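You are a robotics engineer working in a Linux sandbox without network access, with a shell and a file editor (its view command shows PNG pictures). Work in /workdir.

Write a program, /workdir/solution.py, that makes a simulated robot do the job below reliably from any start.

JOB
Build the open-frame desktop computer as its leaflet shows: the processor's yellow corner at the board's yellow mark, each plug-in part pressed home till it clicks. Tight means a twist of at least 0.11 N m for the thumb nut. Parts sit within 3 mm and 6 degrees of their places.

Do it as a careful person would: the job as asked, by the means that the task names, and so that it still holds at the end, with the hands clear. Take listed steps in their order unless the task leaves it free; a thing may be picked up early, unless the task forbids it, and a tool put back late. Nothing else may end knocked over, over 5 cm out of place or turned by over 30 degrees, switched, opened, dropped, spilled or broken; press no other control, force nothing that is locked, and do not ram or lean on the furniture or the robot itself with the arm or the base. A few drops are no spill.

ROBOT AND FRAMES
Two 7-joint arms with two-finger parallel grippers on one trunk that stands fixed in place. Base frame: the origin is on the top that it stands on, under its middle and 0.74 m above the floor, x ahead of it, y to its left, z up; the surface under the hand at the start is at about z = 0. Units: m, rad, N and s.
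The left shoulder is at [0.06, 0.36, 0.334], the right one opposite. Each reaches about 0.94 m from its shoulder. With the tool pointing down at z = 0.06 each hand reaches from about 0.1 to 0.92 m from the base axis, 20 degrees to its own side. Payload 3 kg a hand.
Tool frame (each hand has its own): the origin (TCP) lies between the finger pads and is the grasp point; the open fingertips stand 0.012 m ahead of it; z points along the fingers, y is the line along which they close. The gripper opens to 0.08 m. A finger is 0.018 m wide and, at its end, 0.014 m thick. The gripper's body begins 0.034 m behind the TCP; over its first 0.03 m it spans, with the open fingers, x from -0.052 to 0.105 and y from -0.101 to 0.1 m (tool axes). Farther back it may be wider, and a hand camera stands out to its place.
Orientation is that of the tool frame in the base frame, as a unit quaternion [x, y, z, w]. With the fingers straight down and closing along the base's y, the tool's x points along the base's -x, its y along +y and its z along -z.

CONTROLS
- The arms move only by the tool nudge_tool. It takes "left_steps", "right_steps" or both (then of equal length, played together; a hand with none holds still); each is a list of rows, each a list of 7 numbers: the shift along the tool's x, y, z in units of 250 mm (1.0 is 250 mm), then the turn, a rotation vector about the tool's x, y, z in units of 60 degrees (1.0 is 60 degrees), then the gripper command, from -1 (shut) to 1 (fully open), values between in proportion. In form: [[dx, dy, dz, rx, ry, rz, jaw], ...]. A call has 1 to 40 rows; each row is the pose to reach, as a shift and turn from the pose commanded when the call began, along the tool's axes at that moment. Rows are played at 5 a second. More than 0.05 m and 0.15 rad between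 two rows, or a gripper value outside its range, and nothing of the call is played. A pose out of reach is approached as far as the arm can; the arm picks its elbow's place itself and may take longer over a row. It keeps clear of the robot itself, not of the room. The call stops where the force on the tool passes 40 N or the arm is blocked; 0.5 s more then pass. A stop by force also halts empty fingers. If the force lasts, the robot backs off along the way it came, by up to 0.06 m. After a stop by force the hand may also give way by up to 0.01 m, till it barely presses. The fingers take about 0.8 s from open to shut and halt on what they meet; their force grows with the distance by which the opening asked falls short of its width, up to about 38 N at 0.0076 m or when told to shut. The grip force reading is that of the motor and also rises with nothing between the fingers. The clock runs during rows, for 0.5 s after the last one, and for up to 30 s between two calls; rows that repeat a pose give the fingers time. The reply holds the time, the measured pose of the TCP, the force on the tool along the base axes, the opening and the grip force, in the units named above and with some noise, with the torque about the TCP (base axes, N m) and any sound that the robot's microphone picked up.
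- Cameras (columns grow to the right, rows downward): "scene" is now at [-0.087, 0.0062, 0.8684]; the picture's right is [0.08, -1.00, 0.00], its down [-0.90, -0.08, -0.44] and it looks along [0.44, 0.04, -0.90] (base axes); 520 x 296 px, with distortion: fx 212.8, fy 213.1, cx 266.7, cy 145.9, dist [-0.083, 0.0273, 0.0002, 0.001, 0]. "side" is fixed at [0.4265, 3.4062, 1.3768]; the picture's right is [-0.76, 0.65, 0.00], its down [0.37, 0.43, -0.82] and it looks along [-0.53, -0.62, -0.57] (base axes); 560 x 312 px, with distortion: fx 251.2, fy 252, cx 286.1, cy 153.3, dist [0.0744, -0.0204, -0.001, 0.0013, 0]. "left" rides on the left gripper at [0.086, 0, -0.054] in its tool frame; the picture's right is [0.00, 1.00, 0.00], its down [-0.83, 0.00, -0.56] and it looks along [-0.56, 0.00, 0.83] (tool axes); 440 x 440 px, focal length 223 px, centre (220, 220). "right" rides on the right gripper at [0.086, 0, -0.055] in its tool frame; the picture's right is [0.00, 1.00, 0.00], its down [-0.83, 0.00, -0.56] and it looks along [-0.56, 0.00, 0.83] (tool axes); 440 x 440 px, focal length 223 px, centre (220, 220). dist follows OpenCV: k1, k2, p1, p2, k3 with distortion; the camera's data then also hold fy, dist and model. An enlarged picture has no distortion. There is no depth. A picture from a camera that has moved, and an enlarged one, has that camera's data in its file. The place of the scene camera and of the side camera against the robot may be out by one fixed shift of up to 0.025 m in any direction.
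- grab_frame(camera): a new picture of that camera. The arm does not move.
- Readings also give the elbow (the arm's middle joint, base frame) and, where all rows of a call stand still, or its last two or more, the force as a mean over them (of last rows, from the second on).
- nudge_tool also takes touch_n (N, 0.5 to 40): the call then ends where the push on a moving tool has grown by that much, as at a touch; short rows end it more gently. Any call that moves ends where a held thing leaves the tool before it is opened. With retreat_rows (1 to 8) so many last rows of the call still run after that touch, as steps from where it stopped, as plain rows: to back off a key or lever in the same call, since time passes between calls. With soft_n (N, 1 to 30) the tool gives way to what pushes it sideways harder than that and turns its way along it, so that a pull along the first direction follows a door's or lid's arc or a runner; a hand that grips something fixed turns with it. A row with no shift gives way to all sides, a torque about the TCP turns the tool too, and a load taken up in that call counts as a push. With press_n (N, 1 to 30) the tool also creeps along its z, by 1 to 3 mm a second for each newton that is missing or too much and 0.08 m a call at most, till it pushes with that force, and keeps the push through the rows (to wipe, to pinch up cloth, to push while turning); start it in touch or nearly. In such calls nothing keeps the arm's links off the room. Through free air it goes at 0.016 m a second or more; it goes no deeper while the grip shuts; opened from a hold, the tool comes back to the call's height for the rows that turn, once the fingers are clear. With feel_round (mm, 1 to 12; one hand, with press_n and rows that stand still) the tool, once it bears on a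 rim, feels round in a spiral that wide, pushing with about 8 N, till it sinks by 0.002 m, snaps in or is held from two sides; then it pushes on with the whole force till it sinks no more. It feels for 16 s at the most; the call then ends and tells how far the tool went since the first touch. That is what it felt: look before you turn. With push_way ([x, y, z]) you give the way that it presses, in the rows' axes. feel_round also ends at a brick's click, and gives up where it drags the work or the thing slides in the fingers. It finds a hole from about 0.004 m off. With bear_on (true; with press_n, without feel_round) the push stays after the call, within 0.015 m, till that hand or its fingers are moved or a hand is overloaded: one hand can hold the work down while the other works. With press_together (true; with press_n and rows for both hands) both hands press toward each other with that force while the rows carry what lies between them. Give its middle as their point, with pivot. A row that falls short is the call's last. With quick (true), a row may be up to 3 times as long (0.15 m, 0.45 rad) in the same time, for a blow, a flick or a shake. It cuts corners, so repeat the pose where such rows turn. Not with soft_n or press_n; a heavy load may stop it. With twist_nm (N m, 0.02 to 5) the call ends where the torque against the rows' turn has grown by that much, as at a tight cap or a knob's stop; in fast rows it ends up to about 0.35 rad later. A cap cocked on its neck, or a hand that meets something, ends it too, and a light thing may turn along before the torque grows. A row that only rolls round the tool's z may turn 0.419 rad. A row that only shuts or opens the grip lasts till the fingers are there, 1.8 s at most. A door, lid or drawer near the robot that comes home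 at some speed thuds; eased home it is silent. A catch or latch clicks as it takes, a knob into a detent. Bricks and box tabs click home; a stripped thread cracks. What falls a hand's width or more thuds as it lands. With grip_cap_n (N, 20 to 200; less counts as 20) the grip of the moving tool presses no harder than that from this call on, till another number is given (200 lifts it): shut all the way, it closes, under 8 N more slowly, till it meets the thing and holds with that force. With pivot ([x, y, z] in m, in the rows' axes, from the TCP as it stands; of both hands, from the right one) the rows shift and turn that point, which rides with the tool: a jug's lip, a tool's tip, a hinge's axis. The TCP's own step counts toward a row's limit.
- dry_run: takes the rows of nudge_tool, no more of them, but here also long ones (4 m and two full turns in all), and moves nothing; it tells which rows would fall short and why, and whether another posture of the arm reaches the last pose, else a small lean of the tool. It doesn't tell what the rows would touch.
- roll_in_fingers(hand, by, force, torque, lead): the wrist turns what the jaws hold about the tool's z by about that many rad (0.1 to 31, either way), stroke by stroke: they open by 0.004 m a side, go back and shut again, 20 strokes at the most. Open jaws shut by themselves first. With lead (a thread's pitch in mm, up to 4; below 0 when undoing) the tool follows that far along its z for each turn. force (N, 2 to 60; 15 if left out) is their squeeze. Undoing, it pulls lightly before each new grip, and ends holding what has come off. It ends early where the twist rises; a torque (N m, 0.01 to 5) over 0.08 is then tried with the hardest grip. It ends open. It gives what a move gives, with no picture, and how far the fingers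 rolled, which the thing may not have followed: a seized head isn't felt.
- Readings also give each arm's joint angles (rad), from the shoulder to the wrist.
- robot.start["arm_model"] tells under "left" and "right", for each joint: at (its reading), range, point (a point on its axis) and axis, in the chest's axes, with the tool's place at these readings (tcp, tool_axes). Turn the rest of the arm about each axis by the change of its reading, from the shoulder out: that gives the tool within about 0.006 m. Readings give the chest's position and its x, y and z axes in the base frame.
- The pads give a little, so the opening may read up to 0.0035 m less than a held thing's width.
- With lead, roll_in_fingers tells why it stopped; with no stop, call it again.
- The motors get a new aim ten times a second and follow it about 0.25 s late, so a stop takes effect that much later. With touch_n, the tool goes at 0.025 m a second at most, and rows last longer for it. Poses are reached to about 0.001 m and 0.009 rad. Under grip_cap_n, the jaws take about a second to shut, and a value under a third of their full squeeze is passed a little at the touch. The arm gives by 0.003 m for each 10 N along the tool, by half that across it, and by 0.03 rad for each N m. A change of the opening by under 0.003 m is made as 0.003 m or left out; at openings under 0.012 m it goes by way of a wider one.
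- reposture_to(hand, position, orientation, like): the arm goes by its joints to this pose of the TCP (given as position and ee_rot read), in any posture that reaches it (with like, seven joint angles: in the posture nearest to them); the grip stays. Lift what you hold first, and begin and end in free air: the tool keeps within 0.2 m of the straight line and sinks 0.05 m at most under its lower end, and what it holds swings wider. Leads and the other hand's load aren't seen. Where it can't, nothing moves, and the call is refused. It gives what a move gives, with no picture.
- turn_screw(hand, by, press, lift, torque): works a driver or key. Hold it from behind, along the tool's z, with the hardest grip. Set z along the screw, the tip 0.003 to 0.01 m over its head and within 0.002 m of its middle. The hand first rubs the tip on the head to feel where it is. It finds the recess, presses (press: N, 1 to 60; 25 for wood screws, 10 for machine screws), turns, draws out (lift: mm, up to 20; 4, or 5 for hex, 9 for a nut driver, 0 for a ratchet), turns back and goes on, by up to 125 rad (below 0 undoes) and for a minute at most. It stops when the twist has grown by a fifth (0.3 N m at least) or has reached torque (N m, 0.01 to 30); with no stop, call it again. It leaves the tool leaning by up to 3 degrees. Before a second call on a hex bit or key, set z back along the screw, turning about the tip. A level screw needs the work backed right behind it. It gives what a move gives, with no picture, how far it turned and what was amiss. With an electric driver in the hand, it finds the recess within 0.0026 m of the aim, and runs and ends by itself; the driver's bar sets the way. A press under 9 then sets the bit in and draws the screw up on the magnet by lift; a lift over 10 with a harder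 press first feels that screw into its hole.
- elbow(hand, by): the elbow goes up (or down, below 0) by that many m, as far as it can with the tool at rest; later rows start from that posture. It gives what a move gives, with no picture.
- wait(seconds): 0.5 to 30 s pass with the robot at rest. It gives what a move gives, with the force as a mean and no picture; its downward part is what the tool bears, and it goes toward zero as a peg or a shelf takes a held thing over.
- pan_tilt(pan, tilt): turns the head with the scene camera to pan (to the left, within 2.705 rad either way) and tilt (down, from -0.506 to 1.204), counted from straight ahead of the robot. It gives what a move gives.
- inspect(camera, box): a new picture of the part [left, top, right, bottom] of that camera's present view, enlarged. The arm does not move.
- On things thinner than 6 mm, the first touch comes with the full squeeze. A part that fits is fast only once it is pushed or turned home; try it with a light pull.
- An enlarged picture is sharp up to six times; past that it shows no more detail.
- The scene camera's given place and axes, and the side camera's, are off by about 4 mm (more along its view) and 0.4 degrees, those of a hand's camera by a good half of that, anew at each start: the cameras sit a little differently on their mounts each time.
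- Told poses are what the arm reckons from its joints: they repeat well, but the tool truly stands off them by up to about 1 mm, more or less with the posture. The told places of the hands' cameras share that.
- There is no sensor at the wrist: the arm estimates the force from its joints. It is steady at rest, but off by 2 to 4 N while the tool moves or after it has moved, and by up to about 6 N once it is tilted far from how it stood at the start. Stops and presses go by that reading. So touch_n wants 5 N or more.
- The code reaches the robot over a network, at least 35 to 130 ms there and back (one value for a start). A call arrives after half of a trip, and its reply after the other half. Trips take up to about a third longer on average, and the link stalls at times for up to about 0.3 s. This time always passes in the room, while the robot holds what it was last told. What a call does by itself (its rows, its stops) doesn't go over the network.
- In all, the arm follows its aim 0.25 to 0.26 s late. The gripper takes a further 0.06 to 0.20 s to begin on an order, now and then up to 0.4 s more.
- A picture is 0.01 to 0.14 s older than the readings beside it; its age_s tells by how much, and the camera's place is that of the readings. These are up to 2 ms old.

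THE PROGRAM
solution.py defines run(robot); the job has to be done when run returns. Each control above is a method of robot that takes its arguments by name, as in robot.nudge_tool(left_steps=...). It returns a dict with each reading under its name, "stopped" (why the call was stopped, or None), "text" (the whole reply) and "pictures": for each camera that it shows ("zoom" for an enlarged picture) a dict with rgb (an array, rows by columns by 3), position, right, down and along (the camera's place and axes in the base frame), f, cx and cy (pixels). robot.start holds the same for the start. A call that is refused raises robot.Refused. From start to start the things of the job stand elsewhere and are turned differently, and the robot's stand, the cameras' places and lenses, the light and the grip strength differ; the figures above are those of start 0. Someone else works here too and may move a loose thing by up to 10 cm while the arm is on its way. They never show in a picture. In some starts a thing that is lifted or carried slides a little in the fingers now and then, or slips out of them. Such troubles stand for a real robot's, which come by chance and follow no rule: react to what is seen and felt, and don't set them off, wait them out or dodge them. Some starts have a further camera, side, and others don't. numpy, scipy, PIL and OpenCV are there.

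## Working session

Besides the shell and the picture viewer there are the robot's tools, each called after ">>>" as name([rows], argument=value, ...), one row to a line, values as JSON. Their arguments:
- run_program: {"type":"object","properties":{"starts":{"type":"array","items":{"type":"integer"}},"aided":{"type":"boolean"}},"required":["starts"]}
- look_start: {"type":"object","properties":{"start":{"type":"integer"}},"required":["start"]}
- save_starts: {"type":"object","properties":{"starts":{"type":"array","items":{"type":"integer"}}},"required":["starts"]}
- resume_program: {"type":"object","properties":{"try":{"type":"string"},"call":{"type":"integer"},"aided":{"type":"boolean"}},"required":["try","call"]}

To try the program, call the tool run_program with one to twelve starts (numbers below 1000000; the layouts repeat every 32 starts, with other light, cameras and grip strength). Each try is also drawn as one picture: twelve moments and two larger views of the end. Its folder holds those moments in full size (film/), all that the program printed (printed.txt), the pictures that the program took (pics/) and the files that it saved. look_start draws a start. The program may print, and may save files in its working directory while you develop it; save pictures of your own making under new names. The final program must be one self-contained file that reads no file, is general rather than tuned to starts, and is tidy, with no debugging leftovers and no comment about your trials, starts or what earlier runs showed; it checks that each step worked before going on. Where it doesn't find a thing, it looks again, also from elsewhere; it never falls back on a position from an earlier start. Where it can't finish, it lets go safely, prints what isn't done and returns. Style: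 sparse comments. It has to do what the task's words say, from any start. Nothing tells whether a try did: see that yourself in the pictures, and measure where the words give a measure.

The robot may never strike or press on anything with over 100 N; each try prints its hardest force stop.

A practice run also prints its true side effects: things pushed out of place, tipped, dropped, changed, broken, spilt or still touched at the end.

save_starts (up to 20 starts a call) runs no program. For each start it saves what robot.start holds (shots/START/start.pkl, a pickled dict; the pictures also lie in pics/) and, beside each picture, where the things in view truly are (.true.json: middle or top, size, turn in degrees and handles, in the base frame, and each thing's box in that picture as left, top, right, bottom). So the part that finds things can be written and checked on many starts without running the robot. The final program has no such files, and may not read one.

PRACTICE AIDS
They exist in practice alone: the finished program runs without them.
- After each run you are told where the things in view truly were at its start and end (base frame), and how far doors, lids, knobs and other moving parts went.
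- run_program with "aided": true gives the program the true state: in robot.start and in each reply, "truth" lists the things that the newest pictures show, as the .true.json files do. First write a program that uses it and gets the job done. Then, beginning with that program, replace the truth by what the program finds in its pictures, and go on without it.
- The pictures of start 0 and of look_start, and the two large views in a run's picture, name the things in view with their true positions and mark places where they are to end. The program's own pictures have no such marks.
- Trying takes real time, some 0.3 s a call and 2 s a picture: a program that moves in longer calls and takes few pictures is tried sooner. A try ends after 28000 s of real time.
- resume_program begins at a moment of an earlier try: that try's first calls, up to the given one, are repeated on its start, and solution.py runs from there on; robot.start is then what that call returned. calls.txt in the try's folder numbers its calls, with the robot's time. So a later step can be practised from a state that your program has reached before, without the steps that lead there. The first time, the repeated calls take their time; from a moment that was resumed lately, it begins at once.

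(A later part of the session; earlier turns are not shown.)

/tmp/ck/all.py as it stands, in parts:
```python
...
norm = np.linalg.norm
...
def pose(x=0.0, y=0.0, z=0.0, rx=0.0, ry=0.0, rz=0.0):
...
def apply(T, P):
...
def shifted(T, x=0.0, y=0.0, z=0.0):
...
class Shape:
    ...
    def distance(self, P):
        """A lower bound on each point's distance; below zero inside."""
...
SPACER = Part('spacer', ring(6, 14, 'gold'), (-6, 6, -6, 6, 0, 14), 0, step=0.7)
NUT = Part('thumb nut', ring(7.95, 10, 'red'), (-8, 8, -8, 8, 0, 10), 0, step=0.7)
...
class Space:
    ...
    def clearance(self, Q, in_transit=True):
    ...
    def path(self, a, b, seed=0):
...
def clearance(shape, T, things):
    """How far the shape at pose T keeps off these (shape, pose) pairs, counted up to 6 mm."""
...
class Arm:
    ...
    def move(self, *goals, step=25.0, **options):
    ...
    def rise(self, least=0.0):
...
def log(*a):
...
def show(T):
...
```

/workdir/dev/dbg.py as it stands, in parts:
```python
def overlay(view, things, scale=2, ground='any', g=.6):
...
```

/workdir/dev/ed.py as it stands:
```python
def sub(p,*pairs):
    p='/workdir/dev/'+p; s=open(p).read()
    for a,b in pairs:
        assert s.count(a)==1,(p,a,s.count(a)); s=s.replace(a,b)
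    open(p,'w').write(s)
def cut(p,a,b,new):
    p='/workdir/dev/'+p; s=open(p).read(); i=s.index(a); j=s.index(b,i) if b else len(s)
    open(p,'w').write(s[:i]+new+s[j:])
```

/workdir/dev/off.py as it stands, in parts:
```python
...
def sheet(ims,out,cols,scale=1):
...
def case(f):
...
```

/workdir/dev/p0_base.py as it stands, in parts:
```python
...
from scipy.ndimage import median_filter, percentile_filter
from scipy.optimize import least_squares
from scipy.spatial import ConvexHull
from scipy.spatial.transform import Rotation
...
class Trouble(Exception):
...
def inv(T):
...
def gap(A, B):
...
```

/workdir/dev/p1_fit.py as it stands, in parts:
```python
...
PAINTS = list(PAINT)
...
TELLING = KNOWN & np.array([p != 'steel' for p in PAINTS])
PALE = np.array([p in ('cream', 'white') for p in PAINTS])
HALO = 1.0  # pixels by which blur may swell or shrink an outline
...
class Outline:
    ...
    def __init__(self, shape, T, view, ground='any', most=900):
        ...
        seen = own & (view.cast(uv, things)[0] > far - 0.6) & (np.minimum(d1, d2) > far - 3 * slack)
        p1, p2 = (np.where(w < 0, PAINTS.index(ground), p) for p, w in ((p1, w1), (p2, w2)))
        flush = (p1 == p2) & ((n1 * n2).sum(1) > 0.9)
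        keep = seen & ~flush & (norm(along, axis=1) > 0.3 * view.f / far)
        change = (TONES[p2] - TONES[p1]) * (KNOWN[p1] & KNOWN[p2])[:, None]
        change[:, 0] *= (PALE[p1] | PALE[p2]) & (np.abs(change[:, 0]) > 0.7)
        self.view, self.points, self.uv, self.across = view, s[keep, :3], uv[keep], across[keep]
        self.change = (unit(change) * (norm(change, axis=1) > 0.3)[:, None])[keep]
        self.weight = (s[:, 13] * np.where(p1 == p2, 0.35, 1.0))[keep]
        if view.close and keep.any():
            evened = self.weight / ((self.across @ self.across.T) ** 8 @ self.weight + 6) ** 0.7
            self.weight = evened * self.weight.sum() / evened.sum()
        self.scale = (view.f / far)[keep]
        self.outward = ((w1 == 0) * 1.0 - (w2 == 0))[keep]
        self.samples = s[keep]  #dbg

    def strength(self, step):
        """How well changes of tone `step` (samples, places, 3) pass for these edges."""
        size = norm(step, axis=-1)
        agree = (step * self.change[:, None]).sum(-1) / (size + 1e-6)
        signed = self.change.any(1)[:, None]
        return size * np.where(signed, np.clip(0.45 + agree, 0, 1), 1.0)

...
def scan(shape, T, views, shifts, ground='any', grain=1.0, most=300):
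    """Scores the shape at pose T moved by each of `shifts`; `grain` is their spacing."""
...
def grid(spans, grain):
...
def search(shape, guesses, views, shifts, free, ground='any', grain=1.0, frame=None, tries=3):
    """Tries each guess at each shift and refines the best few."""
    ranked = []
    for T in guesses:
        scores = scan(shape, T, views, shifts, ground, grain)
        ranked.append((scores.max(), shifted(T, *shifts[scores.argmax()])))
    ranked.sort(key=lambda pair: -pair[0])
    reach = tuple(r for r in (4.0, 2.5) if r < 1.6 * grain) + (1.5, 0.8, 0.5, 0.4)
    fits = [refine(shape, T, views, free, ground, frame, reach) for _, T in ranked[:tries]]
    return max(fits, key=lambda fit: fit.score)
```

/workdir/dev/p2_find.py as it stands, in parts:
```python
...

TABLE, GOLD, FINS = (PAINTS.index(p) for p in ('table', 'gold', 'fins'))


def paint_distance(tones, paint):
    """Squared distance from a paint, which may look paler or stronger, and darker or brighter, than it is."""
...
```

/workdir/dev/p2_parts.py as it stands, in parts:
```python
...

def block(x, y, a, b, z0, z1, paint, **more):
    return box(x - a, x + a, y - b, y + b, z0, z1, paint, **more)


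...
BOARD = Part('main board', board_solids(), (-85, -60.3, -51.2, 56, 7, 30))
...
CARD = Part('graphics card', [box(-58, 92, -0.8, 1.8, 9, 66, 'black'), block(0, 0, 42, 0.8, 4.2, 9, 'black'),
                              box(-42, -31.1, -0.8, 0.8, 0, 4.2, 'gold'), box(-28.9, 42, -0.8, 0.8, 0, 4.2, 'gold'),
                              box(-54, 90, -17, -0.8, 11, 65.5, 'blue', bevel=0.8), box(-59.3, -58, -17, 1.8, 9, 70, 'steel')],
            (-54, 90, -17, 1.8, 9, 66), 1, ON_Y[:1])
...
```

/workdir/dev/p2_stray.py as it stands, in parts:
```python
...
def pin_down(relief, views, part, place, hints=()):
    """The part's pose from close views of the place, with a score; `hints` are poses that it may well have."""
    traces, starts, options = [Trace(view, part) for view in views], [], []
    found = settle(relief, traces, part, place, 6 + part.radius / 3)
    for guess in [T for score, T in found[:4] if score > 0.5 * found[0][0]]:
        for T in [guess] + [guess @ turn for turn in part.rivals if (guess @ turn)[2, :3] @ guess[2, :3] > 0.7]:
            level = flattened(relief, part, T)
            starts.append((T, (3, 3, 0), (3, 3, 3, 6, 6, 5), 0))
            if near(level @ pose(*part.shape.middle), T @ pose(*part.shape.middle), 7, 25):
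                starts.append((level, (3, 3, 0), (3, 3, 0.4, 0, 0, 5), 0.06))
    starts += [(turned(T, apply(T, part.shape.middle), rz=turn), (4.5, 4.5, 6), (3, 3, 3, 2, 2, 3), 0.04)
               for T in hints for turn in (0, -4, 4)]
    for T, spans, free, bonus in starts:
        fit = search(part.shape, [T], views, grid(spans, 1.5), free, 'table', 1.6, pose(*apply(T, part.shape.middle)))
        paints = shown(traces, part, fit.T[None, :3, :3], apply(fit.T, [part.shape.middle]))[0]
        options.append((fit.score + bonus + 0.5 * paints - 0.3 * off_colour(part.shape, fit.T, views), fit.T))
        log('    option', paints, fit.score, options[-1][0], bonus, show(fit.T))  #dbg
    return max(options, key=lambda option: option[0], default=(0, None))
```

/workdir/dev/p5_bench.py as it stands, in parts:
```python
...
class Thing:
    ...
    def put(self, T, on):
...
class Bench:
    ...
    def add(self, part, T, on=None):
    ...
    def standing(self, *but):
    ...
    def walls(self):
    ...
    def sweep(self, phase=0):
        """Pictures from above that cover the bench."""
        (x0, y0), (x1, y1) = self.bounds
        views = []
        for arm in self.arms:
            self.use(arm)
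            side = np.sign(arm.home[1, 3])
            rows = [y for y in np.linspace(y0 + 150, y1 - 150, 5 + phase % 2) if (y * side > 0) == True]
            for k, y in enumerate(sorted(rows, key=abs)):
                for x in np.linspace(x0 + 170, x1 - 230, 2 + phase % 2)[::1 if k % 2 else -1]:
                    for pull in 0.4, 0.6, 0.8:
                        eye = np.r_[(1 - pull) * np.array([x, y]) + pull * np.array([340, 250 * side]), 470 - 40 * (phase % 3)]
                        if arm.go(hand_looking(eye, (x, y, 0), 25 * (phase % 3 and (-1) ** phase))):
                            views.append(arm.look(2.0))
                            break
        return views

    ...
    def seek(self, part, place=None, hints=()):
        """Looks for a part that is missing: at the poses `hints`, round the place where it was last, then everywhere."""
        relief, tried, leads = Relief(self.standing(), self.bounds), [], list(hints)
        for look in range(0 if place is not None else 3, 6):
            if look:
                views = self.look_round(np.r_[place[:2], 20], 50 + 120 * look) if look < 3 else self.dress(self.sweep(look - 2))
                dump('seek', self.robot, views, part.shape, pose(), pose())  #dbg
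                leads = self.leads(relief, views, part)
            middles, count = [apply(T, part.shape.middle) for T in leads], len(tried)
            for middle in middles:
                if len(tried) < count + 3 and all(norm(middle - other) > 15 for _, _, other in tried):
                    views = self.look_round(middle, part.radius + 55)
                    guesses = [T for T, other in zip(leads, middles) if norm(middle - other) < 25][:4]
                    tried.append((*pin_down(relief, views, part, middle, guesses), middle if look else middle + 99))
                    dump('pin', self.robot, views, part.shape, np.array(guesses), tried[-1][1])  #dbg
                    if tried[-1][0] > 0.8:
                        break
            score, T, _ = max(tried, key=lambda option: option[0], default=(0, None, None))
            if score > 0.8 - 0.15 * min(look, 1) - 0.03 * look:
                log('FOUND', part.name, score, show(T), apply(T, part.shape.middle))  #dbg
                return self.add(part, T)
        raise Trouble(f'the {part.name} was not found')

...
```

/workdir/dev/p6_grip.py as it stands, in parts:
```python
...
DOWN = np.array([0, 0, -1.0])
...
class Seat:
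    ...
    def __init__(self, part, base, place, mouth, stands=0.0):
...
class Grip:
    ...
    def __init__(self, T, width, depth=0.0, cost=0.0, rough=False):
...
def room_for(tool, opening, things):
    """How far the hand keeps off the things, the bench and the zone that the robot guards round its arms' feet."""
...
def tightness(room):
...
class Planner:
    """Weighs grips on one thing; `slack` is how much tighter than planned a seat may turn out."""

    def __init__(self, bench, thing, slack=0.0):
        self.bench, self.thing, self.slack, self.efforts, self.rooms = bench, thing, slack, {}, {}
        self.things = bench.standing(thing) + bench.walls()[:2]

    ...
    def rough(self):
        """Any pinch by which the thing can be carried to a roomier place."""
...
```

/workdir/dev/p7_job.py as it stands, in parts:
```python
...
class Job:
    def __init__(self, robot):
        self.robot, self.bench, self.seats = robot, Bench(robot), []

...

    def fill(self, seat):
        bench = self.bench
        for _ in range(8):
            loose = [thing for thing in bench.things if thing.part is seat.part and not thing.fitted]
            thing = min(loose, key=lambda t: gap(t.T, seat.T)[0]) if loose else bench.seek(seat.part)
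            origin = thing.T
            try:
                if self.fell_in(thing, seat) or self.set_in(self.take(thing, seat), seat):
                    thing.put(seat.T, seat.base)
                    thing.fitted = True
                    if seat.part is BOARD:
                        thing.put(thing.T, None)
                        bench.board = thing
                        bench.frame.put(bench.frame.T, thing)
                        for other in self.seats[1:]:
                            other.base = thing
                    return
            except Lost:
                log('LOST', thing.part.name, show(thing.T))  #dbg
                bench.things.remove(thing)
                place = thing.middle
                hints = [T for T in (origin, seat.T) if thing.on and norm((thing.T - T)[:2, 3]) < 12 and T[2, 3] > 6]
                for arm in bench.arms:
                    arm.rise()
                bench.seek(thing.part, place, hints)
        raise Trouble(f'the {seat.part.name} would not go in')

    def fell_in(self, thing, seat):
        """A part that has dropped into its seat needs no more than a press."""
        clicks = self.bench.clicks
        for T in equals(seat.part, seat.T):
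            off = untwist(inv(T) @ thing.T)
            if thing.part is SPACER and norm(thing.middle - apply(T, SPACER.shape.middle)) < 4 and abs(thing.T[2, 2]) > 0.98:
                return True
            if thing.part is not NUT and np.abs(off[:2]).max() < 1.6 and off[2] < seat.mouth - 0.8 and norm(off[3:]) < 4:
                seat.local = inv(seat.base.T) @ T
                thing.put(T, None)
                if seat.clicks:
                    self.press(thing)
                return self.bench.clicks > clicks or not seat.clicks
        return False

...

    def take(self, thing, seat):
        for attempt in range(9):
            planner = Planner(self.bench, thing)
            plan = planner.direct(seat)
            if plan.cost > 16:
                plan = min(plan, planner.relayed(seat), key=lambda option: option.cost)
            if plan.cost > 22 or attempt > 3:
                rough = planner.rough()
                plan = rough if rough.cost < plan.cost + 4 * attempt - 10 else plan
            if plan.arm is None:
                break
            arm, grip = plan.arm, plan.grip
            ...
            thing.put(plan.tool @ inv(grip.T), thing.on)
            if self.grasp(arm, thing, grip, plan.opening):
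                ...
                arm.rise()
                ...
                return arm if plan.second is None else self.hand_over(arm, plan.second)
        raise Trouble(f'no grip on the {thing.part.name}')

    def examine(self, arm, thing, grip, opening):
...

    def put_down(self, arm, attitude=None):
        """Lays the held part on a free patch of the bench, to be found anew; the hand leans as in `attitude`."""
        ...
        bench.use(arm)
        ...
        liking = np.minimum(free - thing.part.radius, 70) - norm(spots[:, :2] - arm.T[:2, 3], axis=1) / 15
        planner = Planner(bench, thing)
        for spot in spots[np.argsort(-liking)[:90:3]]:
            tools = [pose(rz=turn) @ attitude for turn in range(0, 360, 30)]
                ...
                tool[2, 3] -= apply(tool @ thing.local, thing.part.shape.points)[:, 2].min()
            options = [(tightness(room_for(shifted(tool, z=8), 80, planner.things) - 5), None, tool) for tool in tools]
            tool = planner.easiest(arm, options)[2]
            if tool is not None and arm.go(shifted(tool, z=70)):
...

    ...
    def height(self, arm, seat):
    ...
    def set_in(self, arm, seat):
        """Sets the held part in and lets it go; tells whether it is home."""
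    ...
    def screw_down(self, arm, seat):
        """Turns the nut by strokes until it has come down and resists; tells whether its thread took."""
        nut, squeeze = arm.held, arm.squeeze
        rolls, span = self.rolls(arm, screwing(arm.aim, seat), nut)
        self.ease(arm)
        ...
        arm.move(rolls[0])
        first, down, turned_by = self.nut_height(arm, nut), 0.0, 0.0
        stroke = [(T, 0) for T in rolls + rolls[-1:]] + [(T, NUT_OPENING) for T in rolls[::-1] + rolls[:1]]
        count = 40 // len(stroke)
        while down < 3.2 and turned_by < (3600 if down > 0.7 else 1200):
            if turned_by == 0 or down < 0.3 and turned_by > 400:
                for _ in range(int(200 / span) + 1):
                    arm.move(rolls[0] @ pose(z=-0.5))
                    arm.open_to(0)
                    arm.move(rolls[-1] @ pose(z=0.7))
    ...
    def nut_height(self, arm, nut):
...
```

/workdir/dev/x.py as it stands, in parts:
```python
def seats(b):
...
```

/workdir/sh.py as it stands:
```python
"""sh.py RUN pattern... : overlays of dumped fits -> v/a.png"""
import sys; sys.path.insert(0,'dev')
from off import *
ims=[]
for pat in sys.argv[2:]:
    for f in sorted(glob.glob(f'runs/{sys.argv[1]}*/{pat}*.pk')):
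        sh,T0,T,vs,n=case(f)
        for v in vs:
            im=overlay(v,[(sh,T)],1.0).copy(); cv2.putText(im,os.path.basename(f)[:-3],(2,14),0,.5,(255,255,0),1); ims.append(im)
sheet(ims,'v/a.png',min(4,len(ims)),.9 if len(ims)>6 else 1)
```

```bash
cd /workdir && cat > t31.py <<'E'
import sys; sys.path.insert(0,'dev')
from off import *
ims=[]
for p in sys.argv[2:]:
    for f in sorted(glob.glob(f'runs/{sys.argv[1]}*/{p}*.pk')):
        sh,T0,T,vs,n=case(f)
        v=vs[-1]; im=v.rgb.copy()
        if 0: im=overlay(v,[(sh,T)],1.0).copy()
        cv2.putText(im,os.path.basename(f)[:-3],(2,14),0,.5,(255,255,0),1); ims.append(im)
sheet(ims,'v/a.png',min(3,len(ims)),1)
E
python3 t31.py 035 670_loc 691_loc 682_held 702_held 348_loc 453_loc; grep -n -B1 -A1 "^locate spacer" runs/035_start39/log.txt | grep -E "locate|LOST" | head -8
```

```text
55:locate spacer 0.29 0.29 108.8,63.1,-1.5,-0.0,0.0,0.0 moved 1.4,1.2,-1.5,-0.0,0.0,-0.0
56-LOST spacer 107.4,61.9,0.0,0.0,0.0,0.0
74:locate spacer 0.48 0.32 106.2,62.7,13.8,-179.8,0.0,25.3 moved -0.1,0.5,-0.0,0.2,0.1,-0.0
75:locate spacer 0.6 0.27 106.4,62.8,14.4,-179.5,0.1,25.3 moved 0.3,0.1,0.7,0.2,0.2,-0.0
81:locate spacer 0.74 0.26 377.3,-9.4,275.1,-33.4,-50.8,-64.6 moved -1.1,-4.1,-1.6,3.4,-0.8,0.0
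82:locate spacer 0.76 0.25 378.6,-4.6,277.2,-39.5,-53.1,-58.0 moved 1.3,5.2,1.6,-3.9,2.2,1.8
95:locate spacer 0.22 0.32 66.4,94.0,-1.4,-0.0,0.0,30.0 moved 2.2,3.0,-1.5,-0.0,0.0,0.0
96-LOST spacer 64.1,91.0,0.0,0.0,0.0,30.0
```

View /workdir/v/a.png

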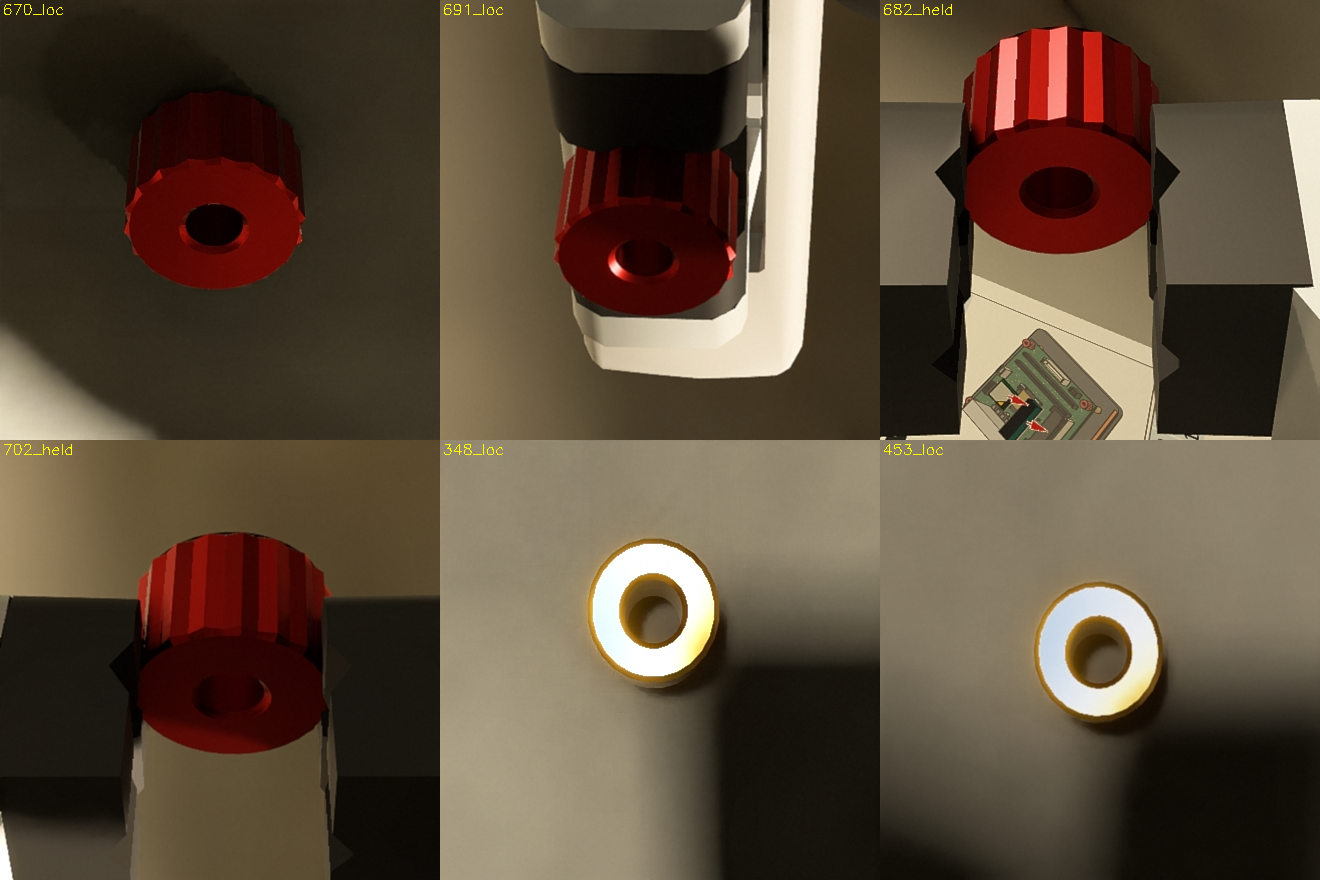

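```bash
cd /workdir && cat dev/off.py | head -70; python3 sh.py 035 348_loc 453_loc 387_loc
```

```text
import json,glob,os,sys,numpy as np,cv2
from scipy.spatial.transform import Rotation as Rot
def load(f):
    j=json.load(open(f[:-4]+'.json')); j['rgb']=cv2.imread(f)[:,:,::-1].copy(); j['file']=f
    for k in('position','right','down','along'): j[k]=np.array(j[k])
    return j
def camRT(c):
    M=np.c_[c['right'],c['down'],c['along']]; U,_,V=np.linalg.svd(M); return U@V,c['position']
def session(d):
    f=sorted(glob.glob(d+'/pics/*_zoom.png')); tags=[l.split()[1:4] for l in open(d+'/printed.txt') if l.startswith('VIEW')]
    S={}
    for a,t in zip(f,tags): 
        c=load(a); c['tag']=t; S.setdefault(t[0],[]).append(c)
    return S
def sheet(ims,out,cols,scale=1):
    ims=[cv2.resize(i,None,fx=scale,fy=scale,interpolation=cv2.INTER_CUBIC if scale>1 else cv2.INTER_AREA) if scale!=1 else i for i in ims]
    h=max(i.shape[0] for i in ims);w=max(i.shape[1] for i in ims);r=(len(ims)+cols-1)//cols
    M=np.zeros((r*h,cols*w,3),np.uint8)
    for k,i in enumerate(ims): M[k//cols*h:k//cols*h+i.shape[0],k%cols*w:k%cols*w+i.shape[1]]=i if i.ndim==3 else i[...,None]
    cv2.imwrite(out,M[:,:,::-1])
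def gam(im,g=.6):
    x=im/255.; x=x/max(np.percentile(x,99.5),.2); return (np.clip(x,0,1)**g*255).astype(np.uint8)
for _f in ('p0_base','p1_fit','p2_parts','p2_find','p2_stray','p3_arm','p4_hand','p5_bench','dbg'):
    if os.path.exists(f'/workdir/dev/{_f}.py'): exec(open(f'/workdir/dev/{_f}.py').read())
np.set_printoptions(suppress=True,precision=3,linewidth=170)
def camT(c):
    T=np.eye(4); T[:3,:3],p=camRT(c); T[:3,3]=p*1000; return T
def ortho(view,T,x0,x1,y0,y1,res=.15,gridmm=10,g=.6):
    xs=np.arange(x0,x1,res); ys=np.arange(y1,y0,-res); X,Y=np.meshgrid(xs,ys)
    uv=view.project(apply(T,np.stack([X,Y,0*X],-1))).astype(np.float32)
    im=cv2.remap(gam(view.rgb,g),uv,None,cv2.INTER_CUBIC)
    if gridmm:
        ov=im.copy()
        for x in np.arange(np.ceil(x0/gridmm)*gridmm,x1,gridmm):
            u=int(round((x-x0)/res)); cv2.line(ov,(u,0),(u,im.shape[0]),(0,255,255),1); cv2.putText(im,'%d'%x,(u+2,12),0,.4,(255,255,0),1)
        for y in np.arange(np.ceil(y0/gridmm)*gridmm,y1,gridmm):
            v=int(round((y1-y)/res)); cv2.line(ov,(0,v),(im.shape[1],v),(0,255,255),1); cv2.putText(im,'%d'%y,(2,v-2),0,.4,(255,255,0),1)
        im=cv2.addWeighted(im,.75,ov,.25,0)
    return im
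def bind(shape):
    """per sample: solid, vertex a, vertex b, t"""
    out=[]
    for s in shape.samples:
        so=shape.solids[int(s[14])]; best=None
        for a,b,n1,n2 in so.edges:
            if np.allclose(n1,s[6:9]) and np.allclose(n2,s[9:12]):
                t=(s[:3]-a)@(b-a)/((b-a)@(b-a))
                if -1e-6<=t<=1+1e-6 and norm(a+t*(b-a)-s[:3])<1e-5: best=(a,b,t);break
        a,b,t=best
        out.append((int(s[14]),norm(so.points-a,axis=1).argmin(),norm(so.points-b,axis=1).argmin(),t))
    return out
def bundle(build,par,pics,T,C=None,sigC=(1e-4,)*6,sigT=(3,3,3,1,1,2),sigD=(.4,.4,.4,.08,.08,.08),ground='table',reach=(1.5,1.5,1,1,.7,.7,.5,.5,.4,.4),sigP=2.,fixed=(),D=None,step=1.5,others=None):
    """T: part pose; C: camera correction; D: per-view deviation"""
    C=np.eye(4) if C is None else C; par=dict(par); names=[k for k in par if k not in fixed]; par0=dict(par)
    views=[View(c,c['T'] if 'T' in c else camT(c),c.get('others',())) for c in pics]; told=[v.T for v in views]
    D=np.zeros((len(pics),6)) if D is None else D.copy(); totC=np.zeros(6); totT=np.zeros(6); n=len(names)
    for span in reach:
        sh=Shape(build(par),step)
        off=np.cumsum([0]+[len(s.points) for s in sh.solids])
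        ia=np.zeros(len(sh.samples),int); ib=ia.copy(); tt=np.zeros(len(ia))
        for i,so in enumerate(sh.solids):
            m=np.flatnonzero(sh.samples[:,14]==i)
            if not len(m): continue
            A=np.array([e[0] for e in so.edges]);B=np.array([e[1] for e in so.edges]); P=sh.samples[m,:3]
            t=np.clip(((P[:,None]-A)*(B-A)).sum(-1)/np.maximum(((B-A)**2).sum(-1),1e-12),0,1); d=norm(A+t[...,None]*(B-A)-P[:,None],axis=-1); e=d.argmin(1)
            tt[m]=t[np.arange(len(m)),e]
            ia[m]=off[i]+norm(so.points[None]-A[e][:,None],axis=-1).argmin(1); ib[m]=off[i]+norm(so.points[None]-B[e][:,None],axis=-1).argmin(1)
        dV=[(np.vstack([s.points for s in build({**par,k:par[k]+.01})])-sh.points)/.01 for k in names]
        sh.samples=np.c_[sh.samples,np.arange(len(ia))]
        Js=[];R=[]
```

View /workdir/v/a.png

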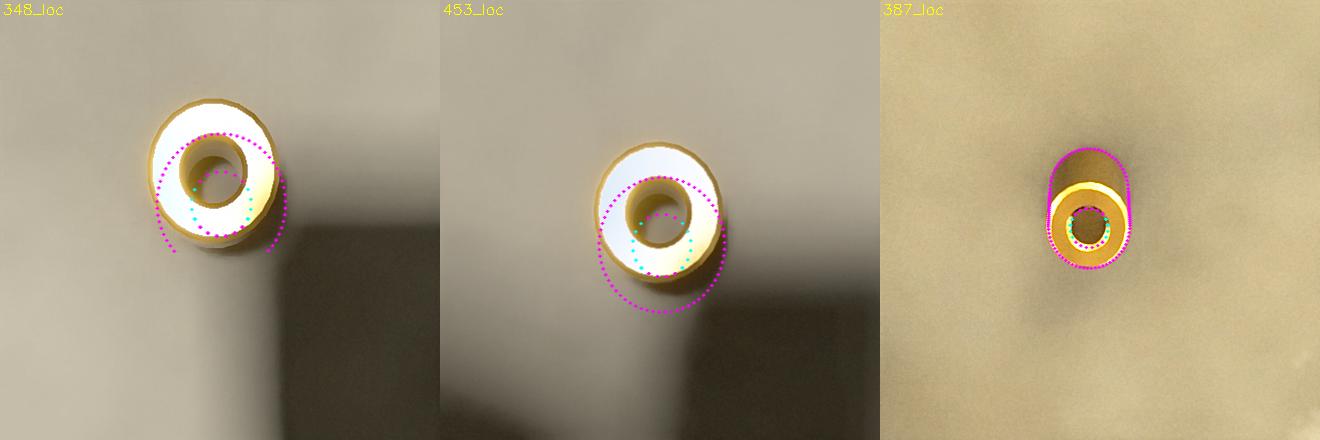

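```bash
cd /workdir && python3 - <<'E'
import sys; sys.path.insert(0,'dev')
from ed import *
sub('p1_fit.py',("""        scores = scan(shape, T, views, shifts, ground, grain)
        ranked.append((scores.max(), shifted(T, *shifts[scores.argmax()])))
""","""        scores = scan(shape, T, views, shifts, ground, grain)
        for _ in range(max(1, tries // len(guesses))):
            best = shifts[scores.argmax()]
            ranked.append((scores.max(), shifted(T, *best)))
            scores[norm(shifts[:, :2] - best[:2], axis=1) < 1.5 * grain] = 0
"""),("""ranked[:tries]]""","""ranked[:tries] if score > 0.5 * ranked[0][0]]"""),("for _, T in ranked[:tries] if","for score, T in ranked[:tries] if"))
E
tail -16 dev/p1_fit.py; grep -n "def case" -A12 dev/off.py
cat > t32.py <<'E'
import sys; sys.path.insert(0,'dev')
from off import *
for f in sorted(glob.glob('runs/03[345]*/*_loc.pk')):
    sh,T0,T,vs,n=case(f)
    if sh not in (SPACER.shape,NUT.shape) or len(vs)>1 or abs(T0[2,2])<.99 or T0[2,3]>20: continue
    for v in vs: v.close=True
    ax=pose(*apply(T0,sh.middle))
    r=[search(sh,[T0],vs,grid((9,9,1.5),1.5),(3,3,1,.3,.3,0),'table',1.5,ax,k) for k in (1,3,6)]
    if min(x.score for x in r)<.55 or abs(r[0].score-r[2].score)>.05: print(f[5:],n,[(round(x.score,2),(x.T-T0)[:3,3].round(1).tolist()) for x in r])
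E
python3 t32.py
```

```text
def search(shape, guesses, views, shifts, free, ground='any', grain=1.0, frame=None, tries=3):
    """Tries each guess at each shift and refines the best few."""
    ranked = []
    for T in guesses:
        scores = scan(shape, T, views, shifts, ground, grain)
        for _ in range(max(1, tries // len(guesses))):
            best = shifts[scores.argmax()]
            ranked.append((scores.max(), shifted(T, *best)))
            scores[norm(shifts[:, :2] - best[:2], axis=1) < 1.5 * grain] = 0
    ranked.sort(key=lambda pair: -pair[0])
    reach = tuple(r for r in (4.0, 2.5) if r < 1.6 * grain) + (1.5, 0.8, 0.5, 0.4)
    fits = [refine(shape, T, views, free, ground, frame, reach) for score, T in ranked[:tries] if score > 0.5 * ranked[0][0]]
    return max(fits, key=lambda fit: fit.score)


108:def case(f):
109-    d=pickle.load(open(f,'rb')); sh=lambda n: globals()[n].shape if isinstance(n,str) else Shape([Solid(p,c,weight=0) for p,c in n])
110-    vs=[View(dict(rgb=v['rgb'],f=v['f'],cx=v['c'][0]+.5,cy=v['c'][1]+.5),v['T'],[(sh(n),X) for n,X in v['others']]) for v in d['views']]
111-    for v in vs: v.close=True
112-    return sh(d['shape']),d['T0'],d['T'],vs,d['shape']
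113-MOUNT = pose(86.0, 0, -54.5) @ pose(ry=-34.1) @ pose(rz=90)
114-def replay(run,use_fix=False):
115-    """call number -> picture dict with corrected pose T and tool pose"""
116-    import re,ast
117-    P=list(pics(run).values()); out={}; tool={}; fix={}; k=0
118-    for l in open(f'/workdir/runs/{run}/log.txt'):
119-        m=re.match(r'calibration (left|right) \[(.*?)\]',l)
120-        if m and use_fix: fix[m[1]]=pose(*-np.array(m[2].split(),float))
033_start0/098_loc.pk SPACER [(np.float64(0.46), [-0.2, 0.8, -1.9]), (np.float64(0.46), [-0.2, 0.8, -1.9]), (np.float64(0.46), [-0.2, 0.8, -1.9])]
033_start0/251_loc.pk NUT [(np.float64(0.54), [0.3, 3.1, -0.5]), (np.float64(0.54), [0.3, 3.1, -0.5]), (np.float64(0.54), [0.3, 3.1, -0.5])]
033_start1/090_loc.pk SPACER [(np.float64(0.46), [1.3, -0.0, -1.6]), (np.float64(0.46), [1.3, -0.0, -1.6]), (np.float64(0.46), [1.3, -0.0, -1.6])]
033_start2/283_loc.pk NUT [(np.float64(0.52), [-1.4, -0.6, 0.6]), (np.float64(0.52), [-1.4, -0.6, 0.6]), (np.float64(0.52), [-1.4, -0.6, 0.6])]
033_start4/253_loc.pk NUT [(np.float64(0.53), [1.6, -1.1, 0.9]), (np.float64(0.53), [1.6, -1.1, 0.9]), (np.float64(0.53), [1.6, -1.1, 0.9])]
033_start7/115_loc.pk SPACER [(np.float64(0.27), [7.9, 2.3, -0.0]), (np.float64(0.27), [7.9, 2.3, -0.0]), (np.float64(0.27), [7.9, 2.3, -0.0])]
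034_start32/341_loc.pk NUT [(np.float64(0.54), [2.6, -0.8, -1.6]), (np.float64(0.55), [2.3, -0.4, 0.9]), (np.float64(0.55), [2.3, -0.4, 0.9])]
034_start32/441_loc.pk NUT [(np.float64(0.14), [4.7, -9.3, 1.5]), (np.float64(0.16), [1.8, -9.3, 1.7]), (np.float64(0.16), [1.8, -9.3, 1.7])]
034_start32/468_loc.pk NUT [(np.float64(0.46), [0.8, -0.1, -2.1]), (np.float64(0.46), [0.8, -0.1, -2.1]), (np.float64(0.46), [0.8, -0.1, -2.1])]
034_start32/631_loc.pk NUT [(np.float64(0.01), [9.4, 9.1, 1.5]), (np.float64(0.01), [9.4, 9.1, 1.5]), (np.float64(0.01), [9.4, 9.1, 1.5])]
034_start33/398_loc.pk NUT [(np.float64(0.52), [1.0, -0.4, -1.6]), (np.float64(0.52), [1.0, -0.4, -1.6]), (np.float64(0.52), [1.0, -0.4, -1.6])]
034_start33/433_loc.pk NUT [(np.float64(0.54), [0.6, -0.8, -1.6]), (np.float64(0.54), [0.6, -0.8, -1.6]), (np.float64(0.54), [0.6, -0.8, -1.6])]
034_start33/535_loc.pk NUT [(np.float64(0.53), [-0.2, 1.4, -1.7]), (np.float64(0.53), [-0.2, 1.4, -1.7]), (np.float64(0.53), [-0.2, 1.4, -1.7])]
035_start39/348_loc.pk SPACER [(np.float64(0.29), [1.4, 1.2, -1.5]), (np.float64(0.29), [1.4, 1.2, -1.5]), (np.float64(0.68), [-1.2, 0.5, 1.0])]
035_start39/387_loc.pk SPACER [(np.float64(0.48), [-0.1, 0.5, -0.0]), (np.float64(0.48), [-0.1, 0.5, -0.0]), (np.float64(0.48), [-0.1, 0.5, -0.0])]
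035_start39/453_loc.pk SPACER [(np.float64(0.22), [2.2, 3.0, -1.5]), (np.float64(0.22), [2.2, 3.0, -1.5]), (np.float64(0.22), [2.2, 3.0, -1.5])]
```

```bash
cd /workdir && python3 - <<'E'
import sys; sys.path.insert(0,'dev')
from ed import *
sub('p1_fit.py',("""        self.weight = (s[:, 13] * np.where""","""        self.glare = ((p2 == GOLD) * 1.0 - (p1 == GOLD))[keep, None]
        self.weight = (s[:, 13] * np.where"""),
("""        signed = self.change.any(1)[:, None]
""","""        agree = np.where(self.glare * step[..., 0] > 0.8 * size, np.maximum(agree, 0.3), agree)
        signed = self.change.any(1)[:, None]
"""),
("PALE = np.array","TABLE, GOLD, FINS = (PAINTS.index(p) for p in ('table', 'gold', 'fins'))\nPALE = np.array"))
sub('p2_find.py',("TABLE, GOLD, FINS = (PAINTS.index(p) for p in ('table', 'gold', 'fins'))\n\n\n",""))
E
python3 t32.py | sed 's/np.float64//g' | grep SPACER;  python3 t31.py 033_start7 115_loc
```

```text
033_start1/090_loc.pk SPACER [((0.45), [1.3, -0.0, -1.6]), ((0.45), [1.3, -0.0, -1.6]), ((0.45), [1.3, -0.0, -1.6])]
033_start7/115_loc.pk SPACER [((0.23), [3.8, 2.4, 1.5]), ((0.26), [7.9, 2.2, -0.0]), ((0.26), [7.9, 2.2, -0.0])]
035_start39/387_loc.pk SPACER [((0.54), [-0.1, 0.6, 0.0]), ((0.54), [-0.1, 0.6, 0.0]), ((0.54), [-0.1, 0.6, 0.0])]
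```

```bash
cd /workdir && grep -E "option|FOUND" runs/035_start39/log.txt | head -40 | cut -c1-120; grep -h "locate graphics" runs/03*/log.txt | cut -c1-100 | head -20; python3 sk.py 035 177_pin
```

```text
    option -0.23 0.67 0.5 0.04 422.5,-566.9,15.9,89.3,0.3,-161.9
    option -0.23 0.67 0.5 0.04 422.5,-566.9,15.9,89.3,0.3,-161.9
    option -0.23 0.67 0.5 0.04 422.5,-566.9,15.9,89.3,0.3,-161.9
    option -0.23 0.67 0.5 0.04 422.5,-566.9,15.9,89.2,0.3,-161.9
    option -0.23 0.67 0.5 0.04 422.5,-566.9,15.9,89.3,0.3,-161.9
    option -0.23 0.67 0.5 0.04 422.5,-566.9,15.9,89.3,0.3,-161.9
    option -0.23 0.67 0.5 0.04 422.5,-566.9,15.9,89.2,0.3,-161.9
    option -0.23 0.67 0.5 0.04 422.5,-566.9,15.9,89.3,0.3,-161.9
    option -0.23 0.67 0.5 0.04 422.5,-566.9,15.9,89.2,0.3,-161.9
    option 0.16 0.36 0.33 0 390.4,-578.6,4.2,-92.9,-4.0,18.5
    option 0.05 0.34 0.32 0.06 391.5,-578.6,1.7,-90.0,-0.0,17.8
    option 0.09 0.41 0.37 0 366.9,-506.1,17.3,88.9,-1.8,18.3
    option 0.06 0.36 0.36 0.06 366.8,-508.2,15.9,90.0,-0.0,19.1
    option -0.35 0.15 -0.11 0.04 395.1,-525.3,53.5,-7.5,-88.6,-153.8
    option -0.34 0.12 -0.14 0.04 397.8,-522.6,56.0,-115.9,-89.7,-50.7
    option -0.38 0.13 -0.14 0.04 398.1,-522.5,62.0,126.0,-89.6,72.2
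FOUND graphics card 0.5 422.5,-566.9,15.9,89.2,0.3,-161.9 396.1,-538.7,8.7
    option -1.01 0.02 -0.59 0.04 267.6,22.0,11.7,87.1,-18.7,-114.3
    option -1.01 0.02 -0.59 0.04 267.5,21.5,11.8,86.8,-18.7,-118.8
    option -0.99 0.02 -0.58 0.04 268.0,22.4,12.1,87.2,-18.7,-110.3
    option 1.16 0.71 1.24 0 106.2,62.2,13.8,-179.7,-0.2,-5.6
    option 1.15 0.71 1.3 0.06 106.3,62.2,13.8,-180.0,-0.0,-4.7
    option 1.09 0.7 1.2 0 106.2,62.2,-0.3,0.2,-0.3,10.0
    option 1.09 0.7 1.26 0.06 106.2,62.2,-0.2,0.0,-0.0,10.3
    option 0.99 0.28 0.73 0 110.2,68.3,7.1,-122.2,-68.8,172.6
    option 0.98 0.24 0.75 0.06 112.0,67.8,6.9,-90.0,-72.0,132.2
    option 0.96 0.27 0.71 0 101.2,58.0,4.3,77.9,18.2,128.2
    option 0.9 0.18 0.65 0.06 101.3,58.1,6.1,90.0,17.0,131.9
    option 1.12 0.71 1.26 0.04 106.2,62.2,13.8,179.8,-0.3,94.1
    option 1.11 0.71 1.26 0.04 106.2,62.2,13.8,179.8,-0.3,91.8
    option 1.1 0.7 1.24 0.04 106.2,62.2,13.8,179.8,-0.3,100.7
FOUND spacer 1.3 106.3,62.2,13.8,-180.0,-0.0,-4.7 106.3,62.2,6.8
    option 1.14 0.65 1.18 0 64.7,92.1,14.2,179.6,0.7,-111.2
    option 1.14 0.65 1.23 0.06 64.6,92.2,14.2,180.0,0.0,-110.5
    option 1.1 0.65 1.15 0 64.6,92.3,0.2,-0.2,-0.7,112.5
    option 1.1 0.65 1.21 0.06 64.6,92.2,0.2,-0.0,-0.0,111.1
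    option 0.94 0.3 0.73 0 68.0,98.7,7.4,-130.3,-72.0,-176.4
    option 0.92 0.21 0.69 0.06 67.3,98.7,4.8,-90.0,-77.1,146.5
    option 0.95 0.28 0.72 0 59.7,87.8,4.9,-78.2,-16.0,-50.2
    option 0.96 0.25 0.75 0.06 59.1,87.4,5.4,-90.0,-14.7,-46.1
locate graphics card 0.74 0.17 324.0,-558.4,16.8,89.9,-0.5,-166.3 moved 1.1,-0.5,0.0,-0.0,0.5,-0.5
locate graphics card 0.58 0.28 324.1,-558.4,16.9,89.9,-0.5,-166.2 moved 0.1,-0.1,0.1,0.0,0.1,0.0
locate graphics card 0.82 0.03 477.2,-7.3,329.3,42.8,19.3,-140.3 moved 0.5,0.9,2.8,-1.4,-2.6,0.1
locate graphics card 0.77 0.07 477.6,-9.7,326.6,42.6,18.5,-141.1 moved 0.7,-1.8,-2.4,-0.4,0.7,-0.7
locate graphics card 0.75 0.44 123.1,-162.1,17.0,89.9,-0.1,89.2 moved 1.4,-0.5,0.1,0.1,-0.1,0.3
locate graphics card 0.75 0.36 123.2,-161.9,17.1,89.8,-0.3,89.1 moved 0.1,0.2,0.3,0.2,-0.1,-0.1
locate graphics card 0.68 0.2 457.5,-516.2,25.7,98.3,0.3,-33.4 moved 2.9,2.0,3.7,7.0,-4.3,0.2
locate graphics card 0.64 0.28 457.3,-516.0,27.1,98.4,0.6,-33.2 moved -0.2,0.3,1.2,0.3,0.2,0.2
runs/035_start39/177_pin.pk ['gold', 'black', 'steel']
```

View /workdir/v/a.png

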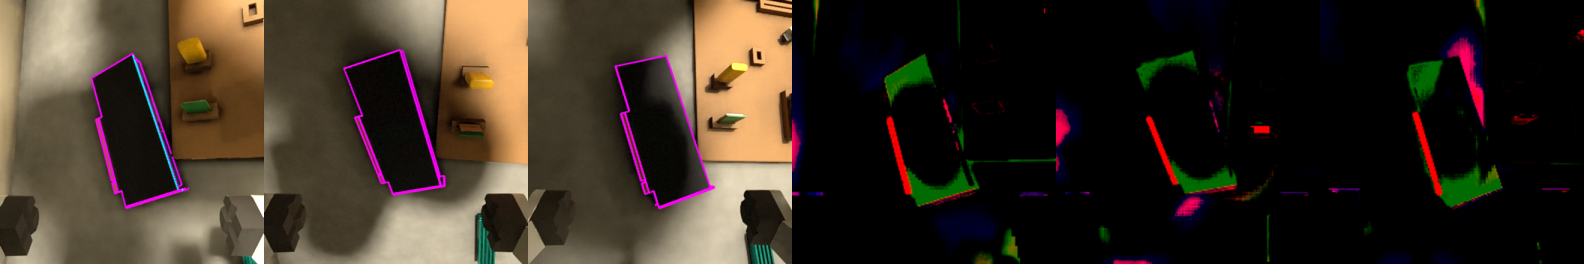

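```bash
cd /workdir && python3 - <<'E'
import sys; sys.path.insert(0,'dev')
from ed import *
sub('p0_base.py',("from scipy.optimize import least_squares\n",""))
sub('p2_stray.py',("options.append((fit.score + bonus + 0.5 * paints - 0.3","options.append((fit.score + bonus + 0.5 * max(paints, 0.3 if part is CARD else -1) - 0.3"))
sub('p5_bench.py',("if (y * side > 0) == True]","if y * side > 0]"),
("""                return self.add(part, T)
""","""                return self.add(part, T @ overturned(part) if part.turns == 0 and T[2, 2] < 0 else T)
"""))
sub('p2_parts.py',("def block(x, y, a, b","""def overturned(part):
    return pose(*part.shape.middle, rx=180) @ pose(*-part.shape.middle)


def block(x, y, a, b"""))
cut('p7_job.py',"    def fill(self, seat):","    def fell_in",'''    def fill(self, seat):
        bench = self.bench
        for _ in range(9):
            loose = [thing for thing in bench.things if thing.part is seat.part and not thing.fitted]
            thing = min(loose, key=lambda t: gap(t.T, seat.T)[0]) if loose else bench.seek(seat.part)
            self.at_hand, origin = thing, thing.T
            try:
                if self.fell_in(thing, seat) or self.set_in(self.take(thing, seat), seat):
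                    return self.note_fitted(thing, seat)
            except Lost:
                lost = self.at_hand
                log('LOST', lost.part.name, show(lost.T))  #dbg
                bench.things.remove(lost)
                place, hints = lost.middle, [lost.T]
                if isinstance(lost.on, Arm):
                    hints = [T for T in (origin, seat.T) if norm((lost.T - T)[:2, 3]) < 12 and T[2, 3] > 6]
                for arm in bench.arms:
                    arm.rise()
                bench.seek(lost.part, place, hints)
        raise Trouble(f'the {seat.part.name} would not go in')

    def note_fitted(self, thing, seat):
        thing.put(seat.T, seat.base)
        thing.fitted = True
        if seat.part is BOARD:
            thing.put(thing.T, None)
            self.bench.board = thing
            self.bench.frame.put(self.bench.frame.T, thing)
            for other in self.seats[1:]:
                other.base = thing

''')
sub('p7_job.py',("self.robot, self.bench, self.seats = robot, Bench(robot), []","self.robot, self.bench, self.seats, self.at_hand = robot, Bench(robot), [], None"),
("""    def take(self, thing, seat):
        for attempt""","""    def take(self, thing, seat):
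        self.at_hand = thing
        for attempt"""),
("""        raise Trouble(f'no grip on the {thing.part.name}')
""","""        if seat is self.seats[0]:
            self.make_room(thing)
        raise Trouble(f'no grip on the {thing.part.name}')

    def make_room(self, thing):
        \"\"\"Lays aside the loose part that keeps the hand from the thing.\"\"\"
        loose = [other for other in self.bench.things if other is not thing and other.part.body is not None and not other.fitted]
        loose.sort(key=lambda other: other.part.shape.distance(apply(inv(other.T), thing.points)).min())
        for other in loose[:3]:
            if Planner(self.bench, thing, without=[other]).rough().arm:
                log('MAKE ROOM', other.part.name)  #dbg
                thing.refused = []
                self.put_down(self.take(other, next(seat for seat in self.seats[::-1] if seat.part is other.part)), away=thing)
"""),
("    def put_down(self, arm, attitude=None):","    def put_down(self, arm, attitude=None, away=None):"),
("""        planner = Planner(bench, thing)
        for spot in""","""        if away:
            liking += np.minimum(0, norm(spots - away.middle, axis=1) - thing.part.radius - 130)
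        planner = Planner(bench, thing)
        for spot in"""),
("""            options = [(tightness(room_for(shifted(tool, z=8), 80, planner.things) - 5), None, tool) for tool in tools]
""","""            options = [(tightness(min(room_for(shifted(tool, z=8), 80, planner.things),
                                      clearance(thing.part.shape, tool @ thing.local, planner.things)) - 5), None, tool) for tool in tools]
"""),
("""        first, down, turned_by = self.nut_height(arm, nut), 0.0, 0.0
""","""        first, down, turned_by = self.nut_height(arm, nut), 0.0, 0.0
        if slid and first < seat.T[2, 2 + 1] + 2:
            log('NUT UPSIDE DOWN', first - seat.T[2, 3])  #dbg
            nut.put(seat.T @ overturned(NUT), seat.base)
            arm.move(shifted(arm.aim, z=35), step=8)
            arm.rise()
            return False
""".replace("2 + 1","3")),
("""        nut, squeeze = arm.held, arm.squeeze
""","""        nut, squeeze, slid = arm.held, arm.squeeze, self.height(arm, seat) < 2.5
"""),
('''        """Turns the nut by strokes until it has come down and resists; tells whether its thread took."""
''','''        """Turns the nut by strokes until it has come down and resists; tells whether its thread took.
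        A nut that slides right down the stud is the wrong way up."""
'''),
)
sub('p6_grip.py',("def __init__(self, bench, thing, slack=0.0):","def __init__(self, bench, thing, slack=0.0, without=()):"),("bench.standing(thing) + bench.walls()[:2]","bench.standing(thing, *without) + bench.walls()[:2]"))
E
grep -h "lowered" runs/033*/log.txt | head -0; grep -h -B12 "^arc" runs/033*/log.txt | grep lowered | awk '{print $4}' | awk -F, '{printf "%s ", $3}'; echo; grep -h "nut end" runs/033*/log.txt | cut -c1-70 | head -40
```

```text
3.6 4.2 3.7 3.6 3.5 3.6 4.4 4.2 5.0 3.7 5.0 11.3 6.1 3.9 3.8 4.5 4.4 3.8 3.7 3.7 4.0 3.5 4.1 7.1 7.2 7.3 7.1 7.1 2.2 4.8 3.6 
nut end ...................XX.X 4.12 3.7 N 38.2 t 682.6
nut end ......XXX 4.4 4.31 N 37.8 t 910.0
nut end .........XXX 4.34 3.86 N 38.3 t 1149.3
nut end ....X.XX 4.66 3.73 N 38.0 t 1362.2
nut end .................X....X...............XX.........X.XX 5.01 3.7
nut end X....X.X.X 4.18 3.66 N 34.7 t 1195.2
nut end .....X..X....XXX 4.53 4.24 N 35.1 t 1503.9
nut end ......XXX 4.14 4.34 N 34.8 t 1716.7
nut end ..............................................X......X.X......
nut end ..........X.XX 4.17 4.06 N 45.2 t 1276.7
nut end ..........XXX 4.29 4.87 N 44.9 t 1535.8
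nut end .XXX 3.6 5.27 N 45.3 t 1719.9
nut end .............................X.X...........X..................
nut end .....XXX 4.11 3.7 N 43.4 t 1183.3
nut end ...........XXX 4.26 3.87 N 43.1 t 1450.2
nut end ...XXX 4.25 4.22 N 43.4 t 1649.7
nut end .X..X......X.....X.......X..X....XX.X 4.78 4.16 N 28.5 t 707.4
nut end .......X...XX.X 4.42 4.01 N 28.8 t 994.9
nut end X.X..X..XX 4.17 4.04 N 29.1 t 1237.0
nut end X.X.X 4.04 3.99 N 29.7 t 1412.8
nut end ...................................XXX 4.67 3.76 N 43.9 t 782.
nut end .....XXX 4.09 4.19 N 44.2 t 1007.7
nut end ........XXX 4.79 4.34 N 44.4 t 1275.7
nut end XXX 3.74 4.16 N 43.7 t 1453.2
nut end ...................X..X.........XX.X 4.7 3.8 N 38.2 t 873.3
```

```bash
cd /workdir && python3 - <<'E'
import sys; sys.path.insert(0,'dev')
from ed import *
sub('p7_job.py',("if slid and first <","if first <"),("nut, squeeze, slid = arm.held, arm.squeeze, self.height(arm, seat) < 2.5","nut, squeeze = arm.held, arm.squeeze"))
E
for d in runs/033* runs/034* runs/035*; do echo $d $(stat -c %y $d/ck_survey.pk | cut -c12-19) $(stat -c %y $d/log.txt | cut -c12-19) $(grep checkpoint $d/log.txt | tail -1); done; grep checkpoint runs/033_start4/log.txt | awk '{printf "%s:%s/%s/%s ", $3,$5,$7,$9}'
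```

```text
runs/033_start0 02:51:26 03:21:59 == checkpoint 2 call 1276 t 1942.9 real 1425
runs/033_start1 02:51:28 03:19:21 == checkpoint 4 call 1610 t 2417.1 real 1725
runs/033_start2 02:51:03 03:21:18 == checkpoint 5 call 1312 t 2041.5 real 1421
runs/033_start4 02:51:30 03:17:41 == checkpoint 0 call 1560 t 2410.0 real 1652
runs/033_start5 02:51:25 03:18:55 == checkpoint 4 call 1322 t 1896.6 real 1402
runs/033_start6 02:52:03 03:10:07 == checkpoint 8 call 1052 t 1623.7 real 1146
runs/033_start7 02:52:25 03:07:52 == checkpoint survey call 110 t 130.3 real 153
runs/033_start9 02:52:25 03:15:28 == checkpoint 14 call 572 t 876.1 real 667
runs/034_start32 03:38:24 04:23:06 == checkpoint 0 call 2686 t 3830.6 real 2746
runs/034_start33 03:38:22 04:00:57 == checkpoint 0 call 1812 t 2327.2 real 1418
runs/035_start39 04:42:35 04:51:37 == checkpoint nuts call 662 t 904.1 real 498
survey:56/65.0/84 19:93/130.6/132 18:128/172.8/165 17:176/233.5/213 16:212/277.3/244 15:249/325.9/283 14:647/961.9/706 13:754/1186.0/844 12:890/1453.1/1015 11:990/1652.4/1148 10:1044/1728.6/1193 9:1118/1830.3/1252 8:1161/1883.2/1285 7:1195/1922.8/1306 6:1235/1971.4/1339 5:1276/2016.1/1366 4:1321/2073.9/1403 3:1377/2158.0/1473 2:1450/2262.9/1549 1:1493/2312.7/1582 0:1560/2410.0/1652 
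```

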